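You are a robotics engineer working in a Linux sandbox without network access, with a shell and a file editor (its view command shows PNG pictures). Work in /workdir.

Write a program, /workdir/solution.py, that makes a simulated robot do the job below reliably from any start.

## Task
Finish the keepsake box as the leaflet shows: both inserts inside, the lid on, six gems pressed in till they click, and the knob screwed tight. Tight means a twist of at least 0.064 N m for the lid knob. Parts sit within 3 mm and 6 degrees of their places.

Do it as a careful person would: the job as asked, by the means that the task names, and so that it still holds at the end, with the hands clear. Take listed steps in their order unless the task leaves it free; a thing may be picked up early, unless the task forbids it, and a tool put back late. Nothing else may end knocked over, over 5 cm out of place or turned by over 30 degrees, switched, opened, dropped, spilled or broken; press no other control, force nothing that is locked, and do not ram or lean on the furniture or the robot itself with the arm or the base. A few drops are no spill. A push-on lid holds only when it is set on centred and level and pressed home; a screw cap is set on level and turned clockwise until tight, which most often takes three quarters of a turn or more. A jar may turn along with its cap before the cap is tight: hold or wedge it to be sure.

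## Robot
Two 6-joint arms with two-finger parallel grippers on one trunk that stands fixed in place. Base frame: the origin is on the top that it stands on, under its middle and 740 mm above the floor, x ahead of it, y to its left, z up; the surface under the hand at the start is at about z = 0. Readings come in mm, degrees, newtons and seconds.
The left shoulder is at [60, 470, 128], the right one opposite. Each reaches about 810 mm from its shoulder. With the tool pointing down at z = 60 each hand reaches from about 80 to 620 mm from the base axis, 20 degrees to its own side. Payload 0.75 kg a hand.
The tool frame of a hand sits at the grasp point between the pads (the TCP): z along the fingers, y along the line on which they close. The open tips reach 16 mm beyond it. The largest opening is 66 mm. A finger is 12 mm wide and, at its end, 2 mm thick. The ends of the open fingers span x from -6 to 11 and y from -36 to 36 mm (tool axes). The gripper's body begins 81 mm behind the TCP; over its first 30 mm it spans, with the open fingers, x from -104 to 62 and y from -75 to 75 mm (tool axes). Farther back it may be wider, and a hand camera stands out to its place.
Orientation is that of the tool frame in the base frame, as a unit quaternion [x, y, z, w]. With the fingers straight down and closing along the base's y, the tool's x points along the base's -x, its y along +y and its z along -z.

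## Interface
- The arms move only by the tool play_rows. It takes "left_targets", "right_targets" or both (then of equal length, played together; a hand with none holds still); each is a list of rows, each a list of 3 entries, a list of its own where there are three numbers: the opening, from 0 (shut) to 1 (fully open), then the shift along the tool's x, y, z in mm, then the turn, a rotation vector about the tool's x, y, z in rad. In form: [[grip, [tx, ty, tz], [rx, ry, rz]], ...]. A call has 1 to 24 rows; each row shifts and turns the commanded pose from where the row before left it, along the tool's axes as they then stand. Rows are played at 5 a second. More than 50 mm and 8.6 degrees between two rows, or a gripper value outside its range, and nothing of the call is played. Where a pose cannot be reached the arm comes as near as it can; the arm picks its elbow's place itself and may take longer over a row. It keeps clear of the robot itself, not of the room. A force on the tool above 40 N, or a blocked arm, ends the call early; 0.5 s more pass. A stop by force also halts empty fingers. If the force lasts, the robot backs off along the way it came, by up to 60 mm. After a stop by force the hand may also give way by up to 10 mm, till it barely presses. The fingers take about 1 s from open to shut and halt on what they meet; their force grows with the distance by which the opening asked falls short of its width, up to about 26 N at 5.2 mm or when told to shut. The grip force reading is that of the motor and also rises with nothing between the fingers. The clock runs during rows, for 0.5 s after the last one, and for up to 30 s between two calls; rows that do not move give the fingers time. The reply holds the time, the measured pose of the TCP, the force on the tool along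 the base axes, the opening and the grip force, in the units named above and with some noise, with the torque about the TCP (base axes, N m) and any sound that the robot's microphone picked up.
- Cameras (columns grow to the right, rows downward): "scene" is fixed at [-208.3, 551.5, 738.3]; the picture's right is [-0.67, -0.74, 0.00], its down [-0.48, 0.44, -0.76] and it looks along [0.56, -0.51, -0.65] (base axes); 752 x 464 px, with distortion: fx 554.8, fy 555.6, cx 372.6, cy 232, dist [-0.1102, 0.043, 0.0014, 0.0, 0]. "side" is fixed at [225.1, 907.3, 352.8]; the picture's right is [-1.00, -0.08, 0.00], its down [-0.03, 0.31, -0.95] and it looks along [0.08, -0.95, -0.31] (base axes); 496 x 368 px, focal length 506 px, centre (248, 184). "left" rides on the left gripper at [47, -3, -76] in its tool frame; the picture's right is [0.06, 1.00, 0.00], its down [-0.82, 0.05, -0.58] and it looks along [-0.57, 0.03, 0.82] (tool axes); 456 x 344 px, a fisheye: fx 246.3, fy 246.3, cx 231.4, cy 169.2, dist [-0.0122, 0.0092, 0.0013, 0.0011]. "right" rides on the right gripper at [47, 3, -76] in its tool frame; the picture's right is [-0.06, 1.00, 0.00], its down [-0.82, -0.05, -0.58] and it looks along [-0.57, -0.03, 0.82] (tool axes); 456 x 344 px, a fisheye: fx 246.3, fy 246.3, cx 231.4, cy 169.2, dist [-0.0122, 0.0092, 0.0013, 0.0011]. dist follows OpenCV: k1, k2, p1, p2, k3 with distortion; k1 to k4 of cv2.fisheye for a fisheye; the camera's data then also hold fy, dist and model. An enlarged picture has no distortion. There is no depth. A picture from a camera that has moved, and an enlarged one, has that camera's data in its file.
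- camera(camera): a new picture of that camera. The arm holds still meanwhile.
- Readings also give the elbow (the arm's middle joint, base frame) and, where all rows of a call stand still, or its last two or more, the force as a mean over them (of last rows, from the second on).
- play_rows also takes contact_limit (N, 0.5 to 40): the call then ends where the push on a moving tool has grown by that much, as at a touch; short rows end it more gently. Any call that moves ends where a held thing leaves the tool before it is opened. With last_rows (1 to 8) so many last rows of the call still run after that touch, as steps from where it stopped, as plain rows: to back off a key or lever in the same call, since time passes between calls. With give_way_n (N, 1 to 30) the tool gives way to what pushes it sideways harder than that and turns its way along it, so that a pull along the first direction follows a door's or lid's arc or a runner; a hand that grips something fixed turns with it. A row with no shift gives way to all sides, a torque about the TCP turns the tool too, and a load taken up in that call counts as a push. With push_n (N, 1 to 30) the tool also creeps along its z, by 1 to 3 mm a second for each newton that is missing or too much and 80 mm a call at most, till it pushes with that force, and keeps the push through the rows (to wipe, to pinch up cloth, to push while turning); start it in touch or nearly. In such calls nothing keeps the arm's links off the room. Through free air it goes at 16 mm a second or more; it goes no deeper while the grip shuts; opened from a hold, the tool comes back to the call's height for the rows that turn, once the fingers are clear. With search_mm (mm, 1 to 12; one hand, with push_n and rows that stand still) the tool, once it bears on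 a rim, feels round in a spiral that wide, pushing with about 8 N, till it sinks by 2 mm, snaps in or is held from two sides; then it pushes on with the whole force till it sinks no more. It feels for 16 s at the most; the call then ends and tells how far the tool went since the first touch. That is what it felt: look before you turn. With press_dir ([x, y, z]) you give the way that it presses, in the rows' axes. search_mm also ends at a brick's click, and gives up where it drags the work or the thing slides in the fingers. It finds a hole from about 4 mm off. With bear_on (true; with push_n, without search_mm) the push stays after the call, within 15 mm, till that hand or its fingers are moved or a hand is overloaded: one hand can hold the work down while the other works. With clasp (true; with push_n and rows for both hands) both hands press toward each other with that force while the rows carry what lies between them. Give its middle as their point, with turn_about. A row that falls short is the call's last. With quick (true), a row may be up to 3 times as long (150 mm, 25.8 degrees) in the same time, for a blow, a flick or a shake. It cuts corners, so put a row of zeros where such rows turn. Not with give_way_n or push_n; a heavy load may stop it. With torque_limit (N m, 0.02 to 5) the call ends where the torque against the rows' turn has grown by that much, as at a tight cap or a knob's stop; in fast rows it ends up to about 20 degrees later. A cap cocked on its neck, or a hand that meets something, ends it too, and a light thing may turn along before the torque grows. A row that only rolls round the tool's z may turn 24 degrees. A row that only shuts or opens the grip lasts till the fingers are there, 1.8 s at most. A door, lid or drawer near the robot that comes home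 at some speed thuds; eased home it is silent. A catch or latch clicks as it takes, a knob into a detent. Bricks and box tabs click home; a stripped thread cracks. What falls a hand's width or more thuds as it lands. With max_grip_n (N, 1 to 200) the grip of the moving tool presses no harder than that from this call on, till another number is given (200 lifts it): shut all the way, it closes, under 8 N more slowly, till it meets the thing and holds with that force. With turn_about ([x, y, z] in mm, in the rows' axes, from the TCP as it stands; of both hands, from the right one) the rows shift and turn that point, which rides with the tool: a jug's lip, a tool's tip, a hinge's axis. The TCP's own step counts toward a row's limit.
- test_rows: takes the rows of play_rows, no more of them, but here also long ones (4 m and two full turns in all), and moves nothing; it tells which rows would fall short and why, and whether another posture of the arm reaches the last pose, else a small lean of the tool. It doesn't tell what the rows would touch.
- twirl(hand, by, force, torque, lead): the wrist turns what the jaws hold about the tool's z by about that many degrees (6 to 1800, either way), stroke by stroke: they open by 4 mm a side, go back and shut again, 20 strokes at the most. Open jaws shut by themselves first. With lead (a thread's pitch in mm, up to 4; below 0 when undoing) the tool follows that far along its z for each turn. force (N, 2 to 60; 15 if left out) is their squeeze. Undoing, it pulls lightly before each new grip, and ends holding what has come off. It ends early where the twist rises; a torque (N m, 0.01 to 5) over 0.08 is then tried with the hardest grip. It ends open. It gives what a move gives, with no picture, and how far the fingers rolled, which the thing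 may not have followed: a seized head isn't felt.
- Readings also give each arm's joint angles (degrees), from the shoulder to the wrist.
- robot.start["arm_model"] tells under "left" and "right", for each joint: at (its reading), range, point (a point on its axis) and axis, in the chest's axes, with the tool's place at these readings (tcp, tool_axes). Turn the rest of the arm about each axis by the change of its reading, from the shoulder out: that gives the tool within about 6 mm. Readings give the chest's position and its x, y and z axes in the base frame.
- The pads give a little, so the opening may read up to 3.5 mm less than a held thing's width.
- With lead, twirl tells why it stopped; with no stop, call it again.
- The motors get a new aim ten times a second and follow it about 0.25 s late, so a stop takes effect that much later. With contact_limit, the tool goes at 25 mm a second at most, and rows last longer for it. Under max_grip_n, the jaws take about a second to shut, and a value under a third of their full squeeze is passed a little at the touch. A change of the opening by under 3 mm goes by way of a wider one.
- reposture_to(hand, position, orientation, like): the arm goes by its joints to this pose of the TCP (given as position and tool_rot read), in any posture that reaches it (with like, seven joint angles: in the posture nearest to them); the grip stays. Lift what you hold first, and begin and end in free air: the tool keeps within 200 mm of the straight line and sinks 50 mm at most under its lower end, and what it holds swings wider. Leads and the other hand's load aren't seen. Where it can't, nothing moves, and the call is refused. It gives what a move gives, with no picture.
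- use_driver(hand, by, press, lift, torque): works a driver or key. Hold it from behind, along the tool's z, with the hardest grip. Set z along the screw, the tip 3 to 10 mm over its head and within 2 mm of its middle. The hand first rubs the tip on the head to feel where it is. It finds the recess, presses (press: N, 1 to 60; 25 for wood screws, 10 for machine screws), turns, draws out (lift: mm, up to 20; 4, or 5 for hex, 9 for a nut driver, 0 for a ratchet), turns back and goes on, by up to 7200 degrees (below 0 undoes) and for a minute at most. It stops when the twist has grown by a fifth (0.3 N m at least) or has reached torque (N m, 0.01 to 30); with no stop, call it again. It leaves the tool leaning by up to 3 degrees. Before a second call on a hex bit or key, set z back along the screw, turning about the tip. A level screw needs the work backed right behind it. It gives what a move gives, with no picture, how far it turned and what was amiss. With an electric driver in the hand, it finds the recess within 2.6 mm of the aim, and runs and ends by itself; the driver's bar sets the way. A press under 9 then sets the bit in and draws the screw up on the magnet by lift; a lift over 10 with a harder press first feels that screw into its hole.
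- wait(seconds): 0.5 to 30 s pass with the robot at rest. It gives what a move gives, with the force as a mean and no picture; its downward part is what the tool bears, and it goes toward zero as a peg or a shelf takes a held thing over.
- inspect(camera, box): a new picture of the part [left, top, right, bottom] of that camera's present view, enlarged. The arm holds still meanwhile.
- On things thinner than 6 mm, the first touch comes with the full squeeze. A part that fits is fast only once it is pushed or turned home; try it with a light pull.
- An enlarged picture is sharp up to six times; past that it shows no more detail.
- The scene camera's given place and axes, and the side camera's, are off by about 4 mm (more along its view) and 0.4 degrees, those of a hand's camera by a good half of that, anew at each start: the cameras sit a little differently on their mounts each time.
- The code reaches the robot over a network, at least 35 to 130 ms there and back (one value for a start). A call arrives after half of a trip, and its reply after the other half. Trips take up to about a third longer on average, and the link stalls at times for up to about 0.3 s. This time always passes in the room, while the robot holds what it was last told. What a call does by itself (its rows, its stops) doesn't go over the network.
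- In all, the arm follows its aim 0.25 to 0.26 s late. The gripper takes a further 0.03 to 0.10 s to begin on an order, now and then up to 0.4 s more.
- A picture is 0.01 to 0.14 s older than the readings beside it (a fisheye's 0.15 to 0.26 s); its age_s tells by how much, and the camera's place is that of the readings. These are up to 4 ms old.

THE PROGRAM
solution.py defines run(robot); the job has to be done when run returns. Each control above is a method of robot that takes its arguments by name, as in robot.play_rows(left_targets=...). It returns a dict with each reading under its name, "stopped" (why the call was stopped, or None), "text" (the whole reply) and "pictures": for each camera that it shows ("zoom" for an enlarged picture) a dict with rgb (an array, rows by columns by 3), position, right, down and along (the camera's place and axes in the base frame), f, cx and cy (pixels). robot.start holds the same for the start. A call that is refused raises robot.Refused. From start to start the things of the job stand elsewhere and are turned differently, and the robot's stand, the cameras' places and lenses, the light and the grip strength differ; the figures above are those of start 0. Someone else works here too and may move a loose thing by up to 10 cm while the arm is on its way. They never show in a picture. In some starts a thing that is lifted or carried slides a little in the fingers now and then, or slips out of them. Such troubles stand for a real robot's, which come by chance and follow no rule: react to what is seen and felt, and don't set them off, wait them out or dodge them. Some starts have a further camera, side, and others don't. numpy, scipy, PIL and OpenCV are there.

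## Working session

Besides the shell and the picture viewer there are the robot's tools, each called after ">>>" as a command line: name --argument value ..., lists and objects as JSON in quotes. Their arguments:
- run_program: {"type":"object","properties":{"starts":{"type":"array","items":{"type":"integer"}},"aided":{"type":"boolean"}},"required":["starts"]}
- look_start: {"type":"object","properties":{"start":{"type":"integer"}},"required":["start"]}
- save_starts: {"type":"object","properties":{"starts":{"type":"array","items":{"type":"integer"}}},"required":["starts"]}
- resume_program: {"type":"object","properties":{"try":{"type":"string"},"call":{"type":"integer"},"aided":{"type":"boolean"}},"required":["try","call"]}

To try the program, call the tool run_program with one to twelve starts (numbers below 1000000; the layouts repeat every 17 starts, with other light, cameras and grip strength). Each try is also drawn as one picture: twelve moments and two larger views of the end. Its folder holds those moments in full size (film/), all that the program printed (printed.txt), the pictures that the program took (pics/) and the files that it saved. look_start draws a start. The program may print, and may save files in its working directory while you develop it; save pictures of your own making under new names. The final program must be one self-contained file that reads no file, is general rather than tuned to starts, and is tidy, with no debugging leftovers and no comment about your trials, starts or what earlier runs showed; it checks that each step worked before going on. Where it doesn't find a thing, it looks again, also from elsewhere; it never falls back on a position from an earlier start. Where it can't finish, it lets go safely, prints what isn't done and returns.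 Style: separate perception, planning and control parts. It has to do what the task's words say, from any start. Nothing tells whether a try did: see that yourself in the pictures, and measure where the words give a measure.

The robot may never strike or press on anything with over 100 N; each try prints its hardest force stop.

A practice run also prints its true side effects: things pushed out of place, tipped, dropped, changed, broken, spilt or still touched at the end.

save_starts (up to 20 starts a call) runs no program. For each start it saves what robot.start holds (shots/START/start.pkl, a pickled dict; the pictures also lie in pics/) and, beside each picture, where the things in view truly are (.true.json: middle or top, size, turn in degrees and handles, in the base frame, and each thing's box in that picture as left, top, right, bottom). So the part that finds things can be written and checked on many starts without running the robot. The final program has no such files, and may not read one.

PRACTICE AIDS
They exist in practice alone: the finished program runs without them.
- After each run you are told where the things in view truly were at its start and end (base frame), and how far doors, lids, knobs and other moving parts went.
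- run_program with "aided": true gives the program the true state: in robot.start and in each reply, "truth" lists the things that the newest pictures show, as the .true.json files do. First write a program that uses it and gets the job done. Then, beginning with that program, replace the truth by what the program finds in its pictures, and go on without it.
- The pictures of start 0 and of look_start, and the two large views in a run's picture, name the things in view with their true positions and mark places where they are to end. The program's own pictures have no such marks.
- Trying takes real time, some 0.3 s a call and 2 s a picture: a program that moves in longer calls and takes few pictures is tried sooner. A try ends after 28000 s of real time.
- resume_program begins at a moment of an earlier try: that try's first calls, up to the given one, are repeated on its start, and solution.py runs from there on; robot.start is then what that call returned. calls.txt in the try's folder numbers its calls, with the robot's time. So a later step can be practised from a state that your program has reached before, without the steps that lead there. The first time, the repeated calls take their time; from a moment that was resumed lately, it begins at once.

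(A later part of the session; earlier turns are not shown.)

```bash
cd /workdir && ls && wc -l src/*.py && cat mk.sh && cat t37.py
```

```text
__pycache__
dev.py
e1.py
e2.py
e3.py
e4.py
e5.py
e6.py
e7.py
e8.py
exp_head.py
mk.sh
mkexp.sh
mkres.py
mont.py
pics
plot.py
r1.py
r2.py
r3.py
rec.py
replay.py
runs
shots
solution.py
src
src_v17
src_v19
start0
sub.py
t1.py
t10.py
t11.py
t12.py
t13.py
t14.py
t15.py
t16.py
t17.py
t18.py
t19.py
t2.py
t20.py
t21.py
t22.py
t23.py
t24.py
t25.py
t26.py
t27.py
t28.py
t29.py
t3.py
t30.py
t31.py
t32.py
t33.py
t34.py
t35.py
t36.py
t37.py
t38.py
t39.py
t4.py
t40.py
t41.py
t42.py
t43.py
t44.py
t45.py
t46.py
t47.py
t48.py
t49.py
t5.py
t50.py
t51.py
t52.py
t53.py
t54.py
t6.py
t7.py
t8.py
t9.py
undef.py
v
   67 src/a_geom.py
   91 src/b_kin.py
  229 src/d_view.py
  252 src/e_parts.py
   71 src/f_calib.py
  110 src/g_find.py
  262 src/h_scene.py
  329 src/k_plan.py
  223 src/m_arm.py
  343 src/p_job.py
 1977 total
#!/bin/bash
# mk.sh [extra.py] : development build with the recorder
cd /workdir; cat src/[a-y]_*.py $1 rec.py > solution.py; python3 -m py_compile solution.py
from dev import *
from types import SimpleNamespace as NS
import time
def truths(s):
    seen={}
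    for f in glob.glob(f'shots/{s}/pics/*.true.json'):
        d=json.load(open(f));d=d if isinstance(d,list) else d.get('things',d)
        for t in d: seen[(t['name'],tuple(t.get('centre',[0])))]=t
    return list(seen.values())
def scene_of(s):
    T=truths(s);sc=Scene();g=lambda n:[t for t in T if kname(t['name'])==n]
    tp=lambda t:shift(*t['centre'][:2],t['foot_top_z'][0])@turn('z',t['yaw'])
    sc.board=Thing(KINDS['board'],shift(0,0,8)@tp(g('board')[0]));sc.work=Thing(KINDS['box'],tp(g('box')[0]));sc.leaflet=Thing(KINDS['leaflet'],tp(g('leaflet')[0])@shift(0,-96,0))
    for n in STOCK:
        for t in g(n):
            k=KINDS[n];roll={180:180,90:90}.get(t['tilt'],0);A=turn('z',t['yaw']+(90 if k.shape is OVAL else 0))@turn('x',roll)
            L=sc.lies(k,A,np.array(t['centre'],float));P=min(L,key=lambda p:abs(tilt_of(p)-t['tilt'])+abs(apply(p,k.middle)[2]-t['centre'][2])/10)
            sc.loose.append(Thing(k,P))
    return sc
if __name__=='__main__':
  for s in map(int,sys.argv[1:]):
    st=start(s);sc=scene_of(s);arms=[]
    for side in('left','right'):
        m=Kinematics(st,side);arms.append(NS(model=m,side=side,q=m.from_readings(st[side+'_joint angles']),parked=False))
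    out=[];t0=time.time();worst=0
    for step in STEPS:
        c=[t for t in sc.loose if t.kind is step.kind];o=step.kind.name[:3]+':'
        if not c: out.append(o+'unseen')
        else:
          part=min(c,key=lambda t:np.linalg.norm((t.place-sc.work.place@step.seat)[:2,3]))
          for n in range(5):
            scr=sc.screens(part);t1=time.time()
            try: top_vantage(arms,part,scr)
            except Setback: o+='[notop]'
            if part.kind.small and not side_vantage(arms,part,scr,[]): o+='[noside]'
            p=plan_fitting(arms,part,step,sc,scr) or plan_shifting(arms,part,step,sc,scr);worst=max(worst,time.time()-t1)
            if not p: o+='FAIL%s t%d'%(part.place[:2,3].round(),tilt_of(part.place));break
            o+=p.arm.side[0].upper()+('%d'%p.grasp.lean if p.grasp.lean else '')+('g' if p.grasp.opening-p.grasp.width<7.9+0.2 and part.kind.name!='lid' else '')+('(%.0f)'%p.cost if p.cost>8 else '')+' '
            if p.final: break
            R=p.place;ax=R[:3,2];tl=tilt_of(R);part.place=part.kind.laid(nudged(pose(R[:3,:3]),np.r_[0,0,0,unit(np.cross(UP,ax))*np.radians(round(tl/90)*90-tl)]),np.r_[apply(R,part.kind.middle)[:2],8])
          sc.loose.remove(part);out.append(o)
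        sc.fitted.append((step.kind,step.seat))
        if step.kind.name=='lid': sc.work=Thing(step.kind,sc.work.place@step.seat)
    print(s,'|'.join(out),'%.0fs worst %.0f'%(time.time()-t0,worst),flush=True)
```

```bash
cd /workdir && cat src/p_job.py
```

```text
# ======================================================================================
# Control: looking, carrying and fitting
# ======================================================================================

KNOB_GRIP, KNOB_BEARING, KNOB_TWIST, KNOB_ROLL = 26.0, 12.0, 0.09, 160.0


def refit(thing, views, spread, screens=(), axes=np.eye(3), least=0.3):
    """Updates a thing's pose from new views; it is a setback if the thing isn't there."""
    fit = fit_outline(views, thing.shape, thing.place, spread, screens, axes)
    note("fit", thing.kind.name, fit.support, fit.weakest, fit.count, d6(fit.place, thing.place))
    if fit.support < least:
        raise Setback(f"the {thing.kind.name} isn't where it was")
    thing.place = fit.place
    return fit


class Worker:
    """Both arms and what they can do. One works at a time while the other is parked."""

    def __init__(self, robot):
        self.arms = [Arm(robot, "left"), Arm(robot, "right")]
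        self.scene, self.surveys = Scene(), 0

    def park(self, arm):
        if not arm.parked:
            arm.move(*route(arm, park_pose(arm.side), self.scene.screens()))
            arm.parked = True

    def go(self, arm, tool, opening=None):
        self.park(self.arms[arm is self.arms[0]])
        arm.parked = False
        if opening is not None:
            arm.opening = opening
        arm.move(*route(arm, tool, self.scene.screens(arm.load and arm.load.part)))

    def survey(self):
        """Looks over the whole table with both hands and finds everything anew."""
        views, self.surveys = [], self.surveys + 1
        for arm in self.arms:
            own = []
            for tool in survey_poses(arm.side, self.surveys - 1):
                if strain(arm, tool) is not None:
                    self.go(arm, tool, FULL_OPENING)
                    own.append(arm.look())
            if self.scene.work is None:
                calibrate_mount(arm.model, own)
            views += own
        self.scene.take_in(views)

    def examine(self, part):
        """Finds how a loose part lies: from above and, as a small one may be upside down, from the side."""
        screens = self.scene.screens(part) + self.scene.ground()[1:]
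        arm, tool = top_vantage(self.arms, part, screens)
        self.go(arm, tool, FULL_OPENING)
        fits = self.scene.guesses(part, arm.look(part.points, 18))
        scores, sides = np.array([fit.support for fit in fits]), []
        note("examine", part.kind.name, arm.side, scores, np.array([tilt_of(fit.place) for fit in fits]))
        if scores.max() < 0.3:
            raise Setback(f"what was taken for the {part.kind.name} is something else")
        scores[0] += 0.03
        while len(fits) > 1 and len(sides) < 3 and np.diff(np.sort(scores))[-1] < (0.15 if sides else 0.3):
            part.place = fits[np.argmax(scores)].place
            vantage = side_vantage(self.arms, part, screens, sides)
            if vantage is None:
                break
            self.go(*vantage, FULL_OPENING)
            sides.append(vantage[0].look(part.points, 14))
            scores += [side_support(part.kind, fit, sides[-1], screens) for fit in fits]
            note("side", vantage[0].side, scores)
        part.place = fits[np.argmax(scores)].place
        note("lies", part.middle, tilt_of(part.place), yaw_of(part.place))

    def pick(self, part, arm, grasp):
        """Takes a part, checks the fingers' opening, lifts it and sees how it sits in them."""
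        doubt, rims = [depth_leeway(part.kind), *[leeway(part.place)] * 2], self.scene.rims()
        self.go(arm, above(arm, part.place @ grasp.hold, 45), grasp.opening)
        views = [arm.look(part.points, 12)]
        refit(part, views, [4, 4, *doubt, 3], rims)
        arm.poise(part.place @ grasp.hold, 20, 2.0)
        views.append(arm.look(part.points, 6))
        refit(part, views, [1.5, 1.5, *doubt, 2], rims)
        arm.poise(part.place @ grasp.hold, 20, 1.1)
        arm.lower(part.place @ grasp.hold, free=True)
        note("lowered", d6(arm.tool, part.place @ grasp.hold))
        origin = arm.tool
        arm.grip(0, max_grip_n=200)
        note("gripped", arm.width, grasp.width)
        if not -4.5 < arm.width - grasp.width < 3:
            arm.grip(grasp.opening)
            raise Setback(f"the fingers missed the {part.kind.name}")
        arm.load = Load(part, grasp, inverse(part.place) @ origin, origin, arm.width)
        arm.rise(40)
        self.see_hold(arm, arm.look(part.points, 8))

    def see_hold(self, arm, view):
        """Sees how the load sits in the fingers, in which it may have slid or swung."""
        load = arm.load
        refit(load.part, [view], [2, 1, depth_leeway(load.part.kind), 1, 3, 1.5], axes=arm.tool)
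        load.hold = inverse(load.part.place) @ arm.tool
        note("hold", d6(inverse(load.hold), inverse(load.grasp.hold)), arm.width)

    def set_down(self, arm, tool):
        """Lowers the load till it stands, with the tool at about this pose, and lets go."""
        self.go(arm, above(arm, tool, 30))
        arm.poise(tool, 18, 3.0)
        arm.lower(shift(0, 0, -3) @ tool)
        note("set down", d6(arm.tool, tool))
        arm.grip(arm.load.grasp.opening)
        arm.rise(45)

    def recover(self):
        """After a setback: a load goes back to where it came from, and the hands rise clear."""
        for arm in self.arms:
            if not arm.parked:
                arm.rise(max(100 - arm.tool[2, 3], 5))
                if arm.load:
                    self.set_down(arm, arm.load.origin)

    def withdraw(self):
        """Lets go of any load and parks both hands."""
        for _ in range(3):
            try:
                self.recover()
                for arm in self.arms:
                    self.park(arm)
                return
            except Setback as setback:
                print(f"Clearing the hands: {setback}.")

    def install(self, step):
        """Fetches a part, by stopovers if it lies badly or far off, and sets it in its seat."""
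        scene = self.scene
        parts = [part for part in scene.loose if part.kind is step.kind]
        if not parts:
            raise Setback(f"no loose {step.kind.name} is in sight")
        seat = scene.work.place @ step.seat
        part = min(parts, key=lambda part: (scene.mishaps(part), np.linalg.norm((part.place - seat)[:2, 3])))
        for _ in range(8):
            scene.awkward.append((part.kind, part.middle))
            self.examine(part)
            situation = self.arms, part, step, scene, scene.screens(part)
            plan = plan_fitting(*situation) or plan_shifting(*situation)
            if plan is None:
                raise Setback(f"no hand can take the {part.kind.name} where it lies")
            scene.awkward.pop()
            note("PLAN", step.label, plan.arm.side, plan.grasp.yaw, plan.grasp.lean, plan.final, plan.cost, plan.place[:3, 3], tilt_of(plan.place))
            self.pick(part, plan.arm, plan.grasp)
            if plan.final:
                return self.set_in(plan.arm, step, inverse(scene.work.place) @ plan.place)
            self.set_down(plan.arm, plan.place @ plan.arm.load.hold)
        raise Setback(f"the {part.kind.name} won't lie so that it can be fitted")

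    def entry(self, arm, step, seat, sunk=0.0):
        """The tool's pose at which its load has gone so far into its seat."""
        return self.scene.work.place @ shift(0, 0, step.entry - sunk) @ seat @ arm.load.hold

    def around(self, seat):
        return apply(self.scene.work.place @ shift(*seat[:3, 3]), [(x, y, 0) for x in (-42, 42) for y in (-30, 30)])

    def see_work(self, arm, seat, views, spread):
        """Adds a view past the load to the others and updates the work's pose from them."""
        part, work = arm.load.part, self.scene.work
        view = arm.look(np.vstack([self.around(seat) if part.kind.small else work.points, part.points]))
        self.see_hold(arm, view)
        view.screens.append(part.screen)
        return refit(work, views + [view], spread, self.scene.fitted_screens(), least=0.45), view

    def align(self, arm, step, seat):
        """Brings the load over its seat, looks at both, and lowers it till the two just meet."""
        part, work, views = arm.load.part, self.scene.work, []
        self.scene.level_work()
        goal = self.entry(arm, step, seat)
        if part.kind.small:
            self.go(arm, above(arm, goal, 30))
            self.see_work(arm, seat, [], FAR_LOOK)
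        else:
            self.go(arm, aside(arm, goal, work))
            fit, view = self.see_work(arm, seat, [], FAR_LOOK)
            if fit.weakest < 0.25:
                raise Setback("the box isn't where it was")
            views.append(view)
            arm.move(above(arm, self.entry(arm, step, seat), 20))
        arm.poise(self.entry(arm, step, seat), 16, 1.5)
        self.see_work(arm, seat, views, NEAR_LOOK)
        arm.poise(self.entry(arm, step, seat), 16, 0.7)
        arm.lower(self.entry(arm, step, seat))
        note("entry", d6(arm.tool, self.entry(arm, step, seat)))

    def sink(self, arm, home):
        """Lowers the load toward a pose. If it stays on a rim, it feels round for the way in."""
        if arm.lower(shift(0, 0, -2) @ home) - 2 > 3.4:
            note("down", d6(arm.tool, home))
            arm.feel_in(10)
        note("sunk", d6(arm.tool, home))
        if (arm.tool - home)[2, 3] > 4.2:
            raise Setback(f"the {arm.load.part.kind.name} doesn't go in")

    def set_in(self, arm, step, seat):
        """Lowers the load into its seat as far as the fingers allow, and lets go."""
        name = step.kind.name
        if name.endswith("insert"):
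            self.set_in_insert(arm, step, seat)
        else:
            self.align(arm, step, seat)
            home = self.entry(arm, step, seat, step.depth)
            if step.gem:
                arm.lower(shift(0, 0, -2) @ home)
                note("down", d6(arm.tool, home))
            elif name == "lid":
                self.sink(arm, home)
                arm.press([10, 20])
            else:
                self.sink(arm, home)
                arm.screw(KNOB_ROLL, KNOB_BEARING, KNOB_TWIST)
        arm.grip(arm.width + 8)
        arm.rise(40)

    def set_in_insert(self, arm, step, seat):
        """An insert goes in over the low divider, well clear of the end wall, and then slides up to that wall."""
        inward, outward = (shift(mm * np.sign(seat[0, 3]), 0, 0) @ seat for mm in (-4, 3))
        self.align(arm, step, inward)
        self.sink(arm, self.entry(arm, step, inward, 6))
        arm.slide(self.entry(arm, step, outward, 8))
        arm.lower(self.entry(arm, step, outward, step.depth), free=True)
        note("down", d6(arm.tool, self.entry(arm, step, outward, step.depth)))

    def sits(self, step):
        """Sees from above and at a slant whether a part is in its seat."""
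        scene, views = self.scene, []
        scene.level_work()
        part = Thing(step.kind, scene.work.place @ step.seat)
        for arm, tool in seat_vantages(self.arms, part, scene.work, scene.screens()):
            self.go(arm, tool, FULL_OPENING)
            views.append(arm.look(self.around(step.seat) if step.kind.small else scene.work.points))
        return scene.seated(step, views)

    def reach_onto(self, step, hold, opening, roll=None):
        """Poises a hand over a part that is in its seat; returns the arm and the tool's pose for the hold."""
        scene, work = self.scene, self.scene.work
        scene.level_work()
        others = [scene.leaflet.screen] + scene.fitted_screens()
        arm, tool = plan_touch(self.arms, work.place @ step.seat, hold, others, roll)
        hold = inverse(work.place) @ tool
        self.go(arm, above(arm, tool, 35), opening)
        cover = [(step.kind.hull, work.place @ step.seat)] + scene.fitted_screens()
        refit(work, [arm.look(self.around(step.seat))], FAR_LOOK, cover, least=0.45)
        arm.poise(work.place @ hold, 20, 1.1)
        return arm, work.place @ hold

    @property
    def clicks(self):
        return sum(arm.clicks for arm in self.arms)

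    def press_gem(self, step):
        """Presses on a gem with the shut fingertips, harder and harder till it clicks."""
        clicks = self.clicks
        arm, touch = self.reach_onto(step, shift(0, 0, step.kind.high[2]) @ turn("y", 180) @ inverse(TIPS), 3)
        arm.lower(shift(0, 0, -3) @ touch)
        arm.press([6, 12, 20, 28], lambda: self.clicks > clicks)
        note("tip press", d6(arm.tool, touch), self.clicks - clicks)
        arm.rise(35)

    def tighten(self, step):
        """Screws the knob down, with a new grip for each stroke, till it withstands the twist."""
        grasp = Grasp(step.kind, 0, 0, higher=2.5)
        for _ in range(6):
            arm, tool = self.reach_onto(step, grasp.hold, grasp.opening, -KNOB_ROLL)
            arm.lower(tool, free=True)
            note("at knob", d6(arm.tool, tool))
            arm.grip(0, max_grip_n=KNOB_GRIP)
            start = arm.q[5]
            gripped = abs(arm.width - grasp.width) < 4
            note("gripped", arm.width, grasp.width)
            tight = gripped and arm.screw(KNOB_ROLL, KNOB_BEARING, KNOB_TWIST)
            note("stroke", arm.q[5] - start, tight, d6(arm.tool, tool)[:3], arm.width)
            arm.grip(grasp.opening)
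            arm.rise(40)
            if tight:
                return
            if not gripped:
                raise Setback("the fingers missed the knob")
        raise Setback("the knob doesn't get tight")


# ======================================================================================
# The job
# ======================================================================================

ATTEMPTS = 5


def carry_out(worker, step, again=False):
    """Does one step, or sees to it again; after a setback it looks round and tries anew. Tells whether it is done."""
    scene, clicks = worker.scene, worker.clicks
    if again:
        scene.fitted.remove(step)
    for attempt in range(ATTEMPTS):
        try:
            if attempt or scene.work is None:
                worker.recover()
                worker.survey()
            if not ((attempt or again) and worker.sits(step)):
                again = False
                worker.install(step)
                if worker.clicks <= clicks and not worker.sits(step):
                    raise Setback(f"the {step.kind.name} isn't in its seat")
            if step.gem and worker.clicks <= clicks:
                worker.press_gem(step)
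                if worker.clicks <= clicks and not again:
                    raise Setback("the gem doesn't click")
            if step.kind.name == "knob":
                worker.tighten(step)
            scene.add(step)
            return True
        except Setback as setback:
            print(f"Fitting {step.label}: {setback}.")
            note("SETBACK", step.label, setback)
    return False


def mend_gems(worker):
    """If a gem was heard to pop out, goes over them all till as many have clicked as were fitted."""
    gems = [step for step in worker.scene.fitted if step.gem]
    for step in gems:
        if worker.clicks < len(gems):
            carry_out(worker, step, again=True)


def run(robot):
    worker = Worker(robot)
    for step in STEPS:
        if not carry_out(worker, step) and not step.kind.small:
            break
        if step in STEPS[-2:]:
            mend_gems(worker)
    worker.withdraw()
    undone = [step.label for step in STEPS if step not in worker.scene.fitted]
    if worker.clicks < sum(step.gem for step in worker.scene.fitted):
        undone.append("a gem that popped out again")
    print("Not done: " + ", ".join(undone) + "." if undone else "The keepsake box is finished.")
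```

```bash
cd /workdir && cat src/k_plan.py src/m_arm.py
```

```text
# ======================================================================================
# Planning: what goes where, by which hand and grasp, and from where to look
# ======================================================================================

FULL_OPENING = 66.0
LONGEST_SPAN, EASY_REACH, SHOULDER_ROOM = 599.0, 560.0, 112.0
LEANS = (0, 12, -12, 24, -24)


class Step:
    """A part and its seat on the work. The two meet at the entry height above that; held, it goes in by depth."""

    def __init__(self, label, name, seat, entry, depth):
        self.label, self.kind, self.seat, self.entry, self.depth = label, KINDS[name], seat, entry, depth
        self.gem = name.endswith("gem")


STEPS = [Step("the ring insert", "ring insert", shift(-51, 0, 5), 35.0, 13.0),
         Step("the earring insert", "earring insert", shift(51, 0, 5), 35.0, 14.0),
         Step("the lid", "lid", LID_SEAT, LID_PLUG, LID_PLUG),
         *[Step(f"the {side} {cut} gem", f"{cut} gem", shift(end * at, 0, LID_TOP) @ turn("z", 90), *[BEZEL_HEIGHT] * 2)
           for cut, at in BEZEL_AT.items() for side, end in (("left", -1), ("right", 1))],
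         Step("the knob", "knob", shift(0, 0, LID_TOP), 9.0, 6.0)]


def hand_points():
    """Points on one shut finger, and on the gripper's body with its cameras, in the tool frame."""
    back = np.r_[0:30:4, 30:73:7]
    half, inner, outer = (np.interp(back, (0, 30, 72), row) for row in ((5.2, 15.2, 29), (0, 1.5, 4), (1.6, 11.4, 27)))
    blade = np.vstack([np.c_[half * share, y, -back] for share in np.linspace(-1, 1, 5) for y in (inner, outer)])
    blocks = [((-30, 30), (-75, 75), (-111, -81)), ((30, 64), (-20, 20), (-111, -66)),
              ((-106, -30), (-30, 30), (-150, -92)), ((-50, 50), (-45, 45), (-230, -111))]
    grids = [np.meshgrid(*[np.linspace(a, b, 2 + (b - a) // 22) for a, b in ranges]) for ranges in blocks]
    return apply(TIPS, blade), np.vstack([np.stack(grid, -1).reshape(-1, 3) for grid in grids])


BLADE, BODY = hand_points()


def blades(tool, openings):
    return apply(tool, np.vstack([(BLADE + [0, gap / 2, 0]) * [1, side, 1] for gap in openings for side in (-1, 1)]))


def clearance(points, screens):
    """How far the points stay from the nearest of these solids, roughly, up to 50 mm."""
    least = 50.0
    for solid, place in screens:
        local = apply(inverse(place), points)
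        near = (local > solid.vertices.min(axis=0) - abs(least)) & (local < solid.vertices.max(axis=0) + abs(least))
        if near.all(axis=1).any():
            least = min(least, (local[near.all(axis=1)] @ solid.planes[:, :3].T + solid.planes[:, 3]).max(axis=1).min())
    return least


def hand_room(tool, openings, screens):
    """Clearance of the hand, at each of these openings, from the solids, and of its body from the board."""
    body = apply(tool, BODY)
    return min(clearance(blades(tool, openings), screens), clearance(body, screens) - 5, body[:, 2].min() - BOARD_TOP - 3)


def strain(arm, tool):
    """How awkward a pose is for an arm, or None if it can't work there."""
    model = arm.model
    q, span = model.solve(tool), np.linalg.norm(model.wrist(tool))
    if q is None or span > LONGEST_SPAN or model.room(q) < 8 or abs(q[3]) > 100 or q[4] < 20:
        return None
    if span < 300 and np.linalg.norm(apply(tool, BODY) - model.shoulder, axis=1).min() < SHOULDER_ROOM:
        return None
    if any(np.abs(q - barred).max() < 8 for barred in arm.barred):
        return None
    elbow = max(60 - q[2], 3 * (48 - q[2]), 2 * (q[2] - 140), 0)
    return elbow / 10 + max(25 - model.room(q), 0) / 10 + max(30 - q[4], 0) / 5 + abs(q[5]) / 400


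def fitters(arms, seat):
    """The arms that reach a seat with ease, or else the nearer one."""
    reaches = [np.linalg.norm((seat[:3, 3] - arm.model.shoulder)[:2]) for arm in arms]
    return [arm for arm, reach in zip(arms, reaches) if reach <= max(EASY_REACH, min(reaches))]


class Grasp:
    """A pose of the tool in a part's frame: turned about the part's axis, then leaning about the closing line."""

    def __init__(self, kind, yaw, lean, gap=7.0, higher=0.0, along=0.0):
        self.yaw, self.lean = yaw, lean
        self.width = np.ptp(kind.shape.vertices @ turn("z", yaw)[:3, 1])
        self.opening = min(self.width + 2 * gap, FULL_OPENING)
        deeper = kind.beyond or np.interp(abs(lean), (0, 24, 40, 50), (0, -0.5, -0.5, 2))
        tips = shift(0, 0, TIPS[2, 3]) if kind.name == "knob" else TIPS
        self.hold = (shift(along, 0, kind.pinch + higher) @ turn("z", yaw) @ turn("y", 180 + lean)
                     @ shift(0, 0, deeper) @ inverse(tips))

    def room(self, tool, screens):
        """Clearance of the hand at the pose, and on its way down to it."""
        return min(hand_room(shift(0, 0, rise) @ tool, (self.width, self.opening), screens) for rise in (0, 20))


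class Transfer:
    """One carry: an arm takes a part with a grasp and sets it at a place, which may be its seat."""

    def __init__(self, cost, arm, grasp, place, final):
        self.cost, self.arm, self.grasp, self.place, self.final = cost, arm, grasp, place, final


def takes(arms, part, ways, scene, screens):
    """The grasps, given as (yaw, lean), with which a part can be picked up, as (cost, arm, grasp), cheapest first."""
    found, manners = [], [(7.0, 0.0, 0.0), (4.0, 0.0, 0.0), (4.0, 2.5, 0.0)]
    if not part.kind.small and scene.over_work(part.place):
        manners += [(4.0, 2.5, -34.0), (4.0, 2.5, 34.0)]
    for yaw, lean in ways:
        for gap, higher, along in manners:
            grasp = Grasp(part.kind, yaw, lean, gap, higher, along)
            tool = part.place @ grasp.hold
            slant = np.degrees(np.arccos(np.clip(-tool[2, 2], -1, 1)))
            efforts = [(strain(arm, tool), arm) for arm in arms if slant < 50]
            efforts = [(effort, arm) for effort, arm in efforts if effort is not None]
            if efforts and clearance(blades(tool, (grasp.opening,)), scene.ground()) > 0:
                room = grasp.room(tool, screens)
                cost = slant / 8 + max(10 - room, 0) / 2 + (7 - gap + higher) * 0.6 + abs(along) / 10
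                found += [(cost + effort, arm, grasp) for effort, arm in efforts if room > 1]
                if room > 6:
                    break
    return sorted(found, key=lambda take: take[0])


def plan_fitting(arms, part, step, scene, screens):
    """The best carry straight to the part's seat, or None."""
    kind, plans = part.kind, []
    if tilt_of(part.place) > (8 if kind.small else 25):
        return None
    ways = [(yaw, lean) for yaw in range(0, 360, kind.period) for lean in ((0,) if kind.small else LEANS)]
    if kind.small:
        arms = fitters(arms, scene.work.place @ step.seat)
    for cost, arm, grasp in takes(arms, part, ways, scene, screens)[:8]:
        for spin in kind.turns():
            place = scene.work.place @ step.seat @ spin
            tool = place @ grasp.hold
            effort = strain(arm, tool)
            if effort is not None:
                room = hand_room(tool, (grasp.width, grasp.width + 5), [scene.leaflet.screen] + scene.fitted_screens())
                blind = 0 if kind.small else -(inverse(scene.work.place) @ tool)[0, 0] * step.seat[0, 3] / 40
                if room > 1:
                    plans.append(Transfer(cost + effort + blind + max(8 - room, 0) / 2, arm, grasp, place, True))
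    return min(plans, key=lambda plan: plan.cost, default=None)


def plan_touch(arms, place, hold, screens, roll=None):
    """The handiest arm and tool pose for a hold that is free to turn about a place's z; roll: the wrist's angle."""
    found = []
    for arm in arms:
        for heading in range(0, 360, 10):
            tool = place @ turn("z", heading) @ hold
            effort = strain(arm, tool)
            if effort is not None and hand_room(tool, (0,), screens) > 1:
                q = arm.model.solve(tool)
                off = np.abs(q - arm.q).sum() / 300 if roll is None else abs(q[5] - roll) / 10
                found.append((effort + off + 2 * arm.parked, arm, tool))
    if not found:
        raise Setback("no hand reaches the lid")
    return min(found, key=lambda way: way[0])[1:]


def stance(kind, yaw, lean):
    """How a part so grasped can be set down, as (roll about the closing line, degrees left to its weight), or None."""
    for roll in (0, 90, -90, 180, -180):
        short = min(max(lean + roll, -42), 36) - (lean + roll)
        if abs(short) <= 15 and (roll % 180 == 0 or kind.period != 180 or yaw % 180):
            return roll, short
    return None


def free_spots(arms, part, seat, scene, screens):
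    """Spots on the board with room round them, the handiest for going on to the seat first."""
    kind, spots = part.kind, []
    reach = BOARD_HALF - kind.size[1] / 2 - 18
    for x, y in np.mgrid[-reach[0]:reach[0]:20, -reach[1]:reach[1]:20].reshape(2, -1).T:
        spot = apply(scene.board.place, (x, y, 0))
        room = clearance(spot[None] + 6 * UP, screens) - kind.size[1] / 2
        efforts = [strain(arm, shift(*spot) @ turn("y", 180)) for arm in fitters(arms, seat) if room > 12]
        efforts = [effort for effort in efforts if effort is not None]
        if efforts:
            detour = sum(np.linalg.norm(spot[:2] - end[:2, 3]) for end in (part.place, seat))
            spots.append((min(efforts) + (50 - room) / 8 + detour / 150, spot))
    return sorted(spots, key=lambda spot: spot[0])


def stands(arm, kind, grasp, attitude, spot, screens):
    """The ways to set a held part down on a spot, as (cost, heading, place), the cheapest first."""
    found = []
    for heading in range(0, 360, 30):
        place = kind.laid(turn("z", heading) @ attitude, spot)
        effort = strain(arm, place @ grasp.hold)
        if effort is not None:
            room = min(grasp.room(place @ grasp.hold, screens), clearance(kind.rim(place), screens))
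            if room > 6:
                found.append((effort + (30 - min(room, 30)) / 10, heading, place))
    return sorted(found, key=lambda stand: stand[0])


def plan_stopover(arms, arm, kind, grasp, spots, step, scene, screens):
    """The best carry of a grasped part to one of the spots, from which it can be taken on, or None."""
    roll, short = stance(kind, grasp.yaw, grasp.lean)
    released, rested = (turn("y", angle) @ turn("z", -grasp.yaw) for angle in (roll + short, roll))
    tries = ((spot_cost + effort, spot, heading, place) for spot_cost, spot in spots
             for effort, heading, place in stands(arm, kind, grasp, released, spot, screens)[:4])
    for cost, spot, heading, place in islice(tries, 60):
        left = Thing(kind, kind.laid(turn("z", heading) @ rested, spot))
        ways = [(grasp.yaw + half, side * (abs(roll) - 39)) for half in (0, 180) for side in (-1, 1)]
        if takes(arms, left, ways, scene, screens) if roll else plan_fitting(arms, left, step, scene, screens):
            return Transfer(cost + abs(short) / 5, arm, grasp, place, False)
    return None


def plan_shifting(arms, part, step, scene, screens):
    """The best carry to a spot from which the part can be fitted; a gem is turned toward upright on the way."""
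    kind, plans = part.kind, []
    yaws = range(0, 360, min(kind.period, 90) if kind.small else 180)
    ways = [(yaw, lean) for yaw in yaws for lean in (range(-177, 180, 6) if kind.small else LEANS)]
    found = takes(arms, part, [way for way in ways if stance(kind, *way)], scene, screens)
    found = [(cost + abs(stance(kind, grasp.yaw, grasp.lean)[0]) / 6, arm, grasp) for cost, arm, grasp in found]
    spots = free_spots(arms, part, scene.work.place @ step.seat, scene, screens)
    for cost, arm, grasp in sorted(found, key=lambda take: take[0])[:30]:
        plan = plan_stopover(arms, arm, kind, grasp, spots, step, scene, screens) if len(plans) < 6 else None
        if plan:
            plan.cost += cost
            plans.append(plan)
    return min(plans, key=lambda plan: plan.cost, default=None)


def vantages(arms, thing, screens, lean, away, height, headings=range(0, 360, 15)):
    """Poses of an open hand that look at a thing from so far away and so high, as (cost, arm, tool), best first."""
    found = []
    for arm in arms:
        for heading in headings:
            attitude = turn("z", heading) @ turn("y", 180 + lean)
            eye = thing.middle + apply(turn("z", heading), (-away, 0, height))
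            tool = shift(*(eye - apply(attitude, arm.model.mount[:3, 3]))) @ attitude
            cost = strain(arm, tool)
            room = hand_room(tool, (FULL_OPENING,), screens) if cost is not None else 0
            if room > 8:
                for solid, place in screens:
                    sight = apply(inverse(place), eye), apply(inverse(place), thing.points + 2 * UP)
                    cost += 10 * solid.crossed(*sight).mean() + 2 * solid.crossed(*sight, 3, beyond=True).mean()
                cost += max(25 - room, 0) / 8 + np.abs(arm.model.solve(tool) - arm.q).sum() / 300 + 3 * arm.parked
                found.append((cost, arm, tool))
    return sorted(found, key=lambda vantage: vantage[0])


def top_vantage(arms, thing, screens):
    """The best pose for a look from above; far things are seen at more of a slant."""
    height = 125 + thing.kind.size[0] / 2
    for lean, away in ((0, 0.3), (-15, 0.6), (-30, 1.0)):
        for _, arm, tool in vantages(arms, thing, screens, lean, away * height, height)[:1]:
            return arm, tool
    raise Setback(f"no hand gets a look at the {thing.kind.name}")


def seat_vantages(arms, thing, work, screens):
    """Poses for two looks at a part on the work: from above and at a slant, both across the work."""
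    size = 0.75 if thing.kind.small else 1.0
    across = [yaw_of(work.place) + side + extra for side in (-90, 90) for extra in range(-45, 46, 15)]
    for lean, away, height in ((0, 20, 170), (-25, 150, 140)):
        for _, arm, tool in vantages(arms, thing, screens, lean, away * size, height * size, across)[:1]:
            yield arm, tool


def side_vantage(arms, thing, screens, earlier):
    """The best pose for a low look, broadside to an oval and not along the earlier views, or None."""
    fresh = [heading for heading in range(0, 360, 15) if all(
        apply(turn("z", heading), (1, 0, 0)) @ unit(thing.middle - view.eye) < 0.8 for view in earlier)]
    across = [heading for heading in fresh if abs(apply(turn("z", heading), (1, 0, 0)) @ thing.place[:3, 0]) < 0.6]
    for headings in [across, fresh] if thing.kind.period == 180 else [fresh]:
        for cost, arm, tool in vantages(arms, thing, screens, -45, 220, 65, headings)[:1]:
            if cost < 9 or headings is fresh:
                return arm, tool
    return None


def raised(model, tool, height):
    """The pose raised to a height, drawn in toward the shoulder as far as the reach calls for."""
    tool = shift(0, 0, max(height - tool[2, 3], 0)) @ tool
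    wrist = model.wrist(tool)
    excess = np.hypot(*wrist[:2]) - np.sqrt(max((LONGEST_SPAN + 1) ** 2 - wrist[2] ** 2, 1))
    return shift(*(-max(excess, 0) * unit(wrist[:2])), 0) @ tool


def above(arm, tool, rise):
    return raised(arm.model, tool, tool[2, 3] + rise)


def route(arm, goal, screens):
    """The poses on the way to the goal: up, across as low as is safe, and down."""
    model, here = arm.model, arm.model.tool(arm.aim)
    if np.linalg.norm((goal - here)[:2, 3]) < 20 and np.abs(arm.joints(goal) - arm.aim)[3:].max() < 15:
        return [goal]
    carried = apply(inverse(arm.load.hold), arm.load.part.kind.hull.vertices) if arm.load else np.zeros((1, 3))
    routes = []
    for height in (115, 145, 180, 220):
        ends = [raised(model, end, height) for end in (here, goal)]
        tools = [model.tool(q) for q in model.line(*[arm.joints(end) for end in ends])]
        room = min(min(hand_room(tool, (FULL_OPENING,), screens), clearance(apply(tool, carried), screens)) for tool in tools)
        routes.append((room, [via for via, end in zip(ends, (here, goal)) if end[2, 3] < height - 5] + [goal]))
        if room > 15:
            break
    note("route", height, room) if height > 115 else None
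    return max(routes, key=lambda route: route[0])[1]


def survey_poses(side, round_):
    """Poses from which one hand sees its half of the table; each round looks from somewhere else."""
    mirror = 1 if side == "left" else -1
    back, out, twist = ((0, 0, 0), (25, 50, 30), (40, -30, -30))[round_ % 3]
    return [shift(x - back, mirror * (y + out), z) @ turn("z", mirror * (yaw + twist)) @ turn("y", 180 + lean)
            for x, y, z, yaw, lean in ((340, 130, 220, -90, 0), (450, 250, 250, 0, 0), (320, 240, 290, 0, 0),
                                       (190 + back, 240, 290, 0, 8), (300, 260, 240, 90, 0))]


def park_pose(side):
    return shift(230, 400 if side == "left" else -400, 220) @ turn("y", 180)


def aside(arm, goal, work):
    """A pose near the goal from which the camera sees past a large load, down on one end of the box."""
    along, across = work.place[:3, 0], work.place[:3, 1]
    along, across = along * np.sign(along @ goal[:3, 0]), across * np.sign(across @ (arm.model.shoulder - goal[:3, 3]))
    end = work.kind.high[0] - along @ (goal[:3, 3] + 47 * goal[:3, 0] - 76 * goal[:3, 2] - work.place[:3, 3])
    return above(arm, shift(*(along * (end + 12) + across * 48)) @ goal, 24)


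# ======================================================================================
# Control: one arm
# ======================================================================================

class Load:
    """A part in a hand. hold: the tool's pose in the part's frame; origin: where the tool picked it up."""

    def __init__(self, part, grasp, hold, origin, width):
        self.part, self.grasp, self.hold, self.origin, self.width = part, grasp, hold, origin, width


class Arm:
    """Moves one arm by joint angles. The motors' model makes the rows; the calibrated one places the tool."""

    SHAKE = np.array([0.4, 0.6, -0.6, 0.35, 0.35, 0.5])
    FRICTION = np.array([0.25, 0.6, 0.45, 0.2, 0.2, 0.2])
    SHOULDER, ROLL = np.eye(6)[1], np.eye(6)[5]
    SHOULDER_LAG = 0.0016  # degrees for each mm of reach
    ROLL_FRICTION = 0.12  # N m
    YIELD = np.array([0, 0.216, 0.252, 0, 0, 0])  # degrees for each newton on a lever of 1 m

    def __init__(self, robot, side):
        self.robot, self.side = robot, side
        self.motors, self.model = Kinematics(robot.start, side), Kinematics(robot.start, side)
        self.lens = View(robot.start["pictures"][side])
        self.load, self.parked, self.settled, self.clicks = None, False, False, 0
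        self.barred, self.twists = [], [self.ROLL_FRICTION] * 7
        self.read(robot.start)
        self.aim, self.opening = self.q.copy(), FULL_OPENING

    def read(self, reply):
        side = self.side
        angles = self.motors.from_readings(reply[side + "_joint angles"])
        tool = pose(Rotation.from_quat(reply[side + "_tool_rot"]).as_matrix(), reply[side + "_position"])
        solved = self.motors.solve(tool, near=angles)
        self.q = solved if solved is not None and np.abs(solved - angles).max() < 1 else angles
        self.width, self.push = reply[side + "_grip_width"], reply[side + "_wrist_force"][2]
        self.twist = -np.dot(reply[side + "_moment"], tool[:3, 2])
        self.listen(reply)

    def listen(self, reply):
        """Counts the gems that are heard to click home, less those that pop out again."""
        heard = str(reply.get("heard"))
        self.clicks += heard.count("snap") + heard.count("click") - heard.count("pop")
        if reply.get("heard") or reply.get("stopped") or "out of reach" in reply.get("text", ""): note("REPLY", self.side, reply.get("heard"), reply.get("stopped"), [l for l in reply["text"].split("\n") if "reach" in l])

    @property
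    def tool(self):
        return self.model.tool(self.q)

    def play(self, path, **options):
        """Goes through a list of joint angles; tells whether it was stopped.

        A goal that proves out of reach is barred from later plans. A load that is lost is a setback.
        """
        poses = [self.motors.tool(q) for q in [self.aim, *path]]
        steps = [inverse(before) @ after for before, after in zip(poses, poses[1:])]
        rows = [[self.opening / FULL_OPENING, step[:3, 3].tolist(), difference(step, np.eye(4))[3:].tolist()]
                for step in steps]
        self.settled = False
        for first in range(0, len(rows), 24):
            try:
                reply = self.robot.play_rows(**{self.side + "_targets": rows[first:first + 24]}, **options)
            except self.robot.Refused as refusal:
                raise Setback(f"a move was refused ({refusal})") from refusal
            self.read(reply)
            short = "out of reach" in reply["text"]
            self.barred += [path[-1]] * short
            stopped = short or bool(reply["stopped"])
            self.aim = self.q.copy() if stopped else np.array(path[:first + 24][-1])
            self.check_load()
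            if stopped:
                return True
        return False

    def check_load(self):
        if self.load:
            part = self.load.part
            part.place = self.tool @ inverse(self.load.hold)
            if self.width < self.load.width - 4:
                self.load = None
                raise Setback(f"the {part.kind.name} slipped out of the fingers")

    def joints(self, tool):
        q = self.model.solve(tool)
        if q is None or self.model.room(q) < 0:
            raise Setback("a pose is out of reach")
        return q

    def move(self, *tools, pace=30.0):
        """Goes straight through these poses and comes to rest."""
        path = [self.aim]
        for tool in tools:
            path += self.model.line(path[-1], self.joints(tool), pace)
        if self.play(path[1:] + path[-1:] * 2):
            raise Setback("the hand was stopped on its way")

    def rise(self, height, pace=15.0):
        self.move(raised(self.model, self.model.tool(self.aim), self.tool[2, 3] + height), pace=pace)

    def settle(self, q):
        """Comes to these joint angles more closely than friction allows, by a shaking that dies away."""
        path = self.model.line(self.aim, q) if np.abs(q - self.aim).max() > 1.5 else []
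        if self.play(path + [q + self.SHAKE * size * (-1) ** n for n, size in enumerate(np.linspace(3, 0, 11))] + [q, q]):
            raise Setback("the hand was stopped on its way")
        self.aim, self.settled = self.q.copy(), True

    def poise(self, tool, height, tolerance):
        """Settles so that turning the shoulder alone takes the tool down, by about this height, to the pose."""
        q = self.joints(tool)
        goal = q + self.SHOULDER * height / self.model.jacobian(q, tool[:3, 3])[2, 1]
        for attempt in range(7):
            if self.settled and self.miss(tool) < tolerance * (1 + attempt / 7):
                break
            if attempt > 1:
                self.aim += (goal - self.q) * (attempt - 1) / attempt
            self.settle(goal)
        note("poised", attempt, self.miss(tool), d6(self.model.tool(self.landing(tool)), tool)[3:])

    def landing(self, tool):
        """The joint angles at which the shoulder alone brings the TCP to the height of the pose."""
        q = self.q.copy()
        for _ in range(3):
            here = self.model.tool(q)[:3, 3]
            q[1] += (tool[2, 3] - here[2]) / self.model.jacobian(q, here)[2, 1]
        return q

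    def miss(self, tool):
        """By how much the hand would miss the pose if it were lowered from here; 3 degrees count as 1 mm."""
        error = difference(self.model.tool(self.landing(tool)), tool)
        return max(np.linalg.norm(error[:3]), np.degrees(np.linalg.norm(error[3:])) / 3)

    def lower(self, tool, free=False):
        """Turns the shoulder till the TCP is as low as the pose; returns the height left.

        Friction holds the other joints meanwhile. After a settling, the first part of the way takes up the lag.
        It ends early at a gem's click, or where the hand stays behind: on a free way, only if it is also pushed back.
        """
        clicks = self.clicks
        for _ in range(6 if free else 4):
            height, change = (self.tool - tool)[2, 3], (self.landing(tool) - self.q)[1]
            if height < 0.7 or self.clicks != clicks:
                break
            lagging = self.settled
            if lagging:
                change = 0.55 * change + self.SHOULDER_LAG * np.linalg.norm(tool[:2, 3] - self.model.shoulder[:2])
            stopped = self.glide(self.SHOULDER * change, 3 + int(height / 8))
            behind = not lagging and (self.tool - tool)[2, 3] > 0.6 * height
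            if stopped or behind and (self.push > 11 if free else height > 3):
                break
        return (self.tool - tool)[2, 3]

    def glide(self, change, rows, **options):
        """Changes the joints' aims evenly, and rests."""
        return self.play([self.aim + change * min(row / rows, 1) for row in range(1, rows + 3)], **options)

    def slide(self, tool):
        """Moves by a few mm to a pose, or against what is in the way; each joint is led by what its friction takes."""
        goal = self.joints(tool)
        self.glide(goal + self.FRICTION * np.tanh((goal - self.q) / 0.2) - self.aim, 5)
        note("slid", d6(self.tool, tool))
        for _ in range(3):
            if np.linalg.norm((self.tool - tool)[:2, 3]) > 1.5:
                self.glide(0.8 * (goal - self.q), 3)
                note("slid", d6(self.tool, tool))

    def bearing(self, newtons):
        """By how much the joints' aims must lie beyond a thing to press straight down on it with this force."""
        return self.YIELD * newtons * -np.degrees(self.model.jacobian(self.q, self.tool[:3, 3])[2]) / 1000

    def press(self, forces, enough=lambda: False):
        """Presses straight down with each force in turn, till it is enough, and eases off again."""
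        start, bearing = self.aim.copy(), self.bearing(1.0)
        for newtons in forces:
            if enough():
                break
            if self.glide(start + bearing * newtons - self.aim, 3):
                return
            note("pressed", newtons, self.tool[:3, 3])
        if not np.array_equal(start, self.aim):
            self.glide(start - self.aim, 3)

    def screw(self, end, newtons, twist):
        """Bears down and rolls the wrist clockwise to an angle, never back.

        It ends early, and says so, once the twist has three times running been about so much above its usual value.
        """
        bearing, tight = self.bearing(newtons), False
        self.glide(bearing, 3)
        while self.aim[5] < end - 1 and not tight:
            rising = self.twists[-1] - np.median(self.twists) > 0.6 * twist
            if self.glide(self.ROLL * min(8 if rising else 27, end - self.aim[5]), 3):
                raise Setback("the hand was stopped while turning")
            note("roll", self.q[5], self.twist, self.width, False)
            self.twists.append(self.twist)
            excess = self.twists[-3:] - np.median(self.twists)
            tight = excess.min() > 0.6 * twist and excess.mean() > twist
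        self.glide(-bearing, 3)
        return tight

    def feel_in(self, newtons):
        """Presses down and feels round in a spiral till the load sinks into place."""
        self.play([self.aim] * 10, push_n=newtons, search_mm=5, press_dir=(-self.tool[2, :3]).tolist())
        self.aim = self.q.copy()

    def grip(self, opening, **options):
        self.load, self.opening = None, float(np.clip(opening, 0, FULL_OPENING))
        self.play([self.aim] * 3, **options)

    def look(self, points=None, margin=10.0):
        """A picture from the hand: all of it, or enlarged round these points with a margin in mm."""
        if points is None:
            reply = self.robot.camera(camera=self.side)
        else:
            self.lens.camera = self.tool @ self.model.mount
            pixels, pad = self.lens.pixels(points), margin * self.lens.scale(np.mean(points, axis=0))
            low = np.clip(pixels.min(axis=0) - pad, 0, self.lens.size - 40)
            box = np.r_[low, np.clip(pixels.max(axis=0) + pad, low + 40, self.lens.size)]
            reply = self.robot.inspect(camera=self.side, box=box.astype(int).tolist())
        self.listen(reply)
        return HandView(reply["pictures"][self.side if points is None else "zoom"], self.model, self.q, self.width)
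```

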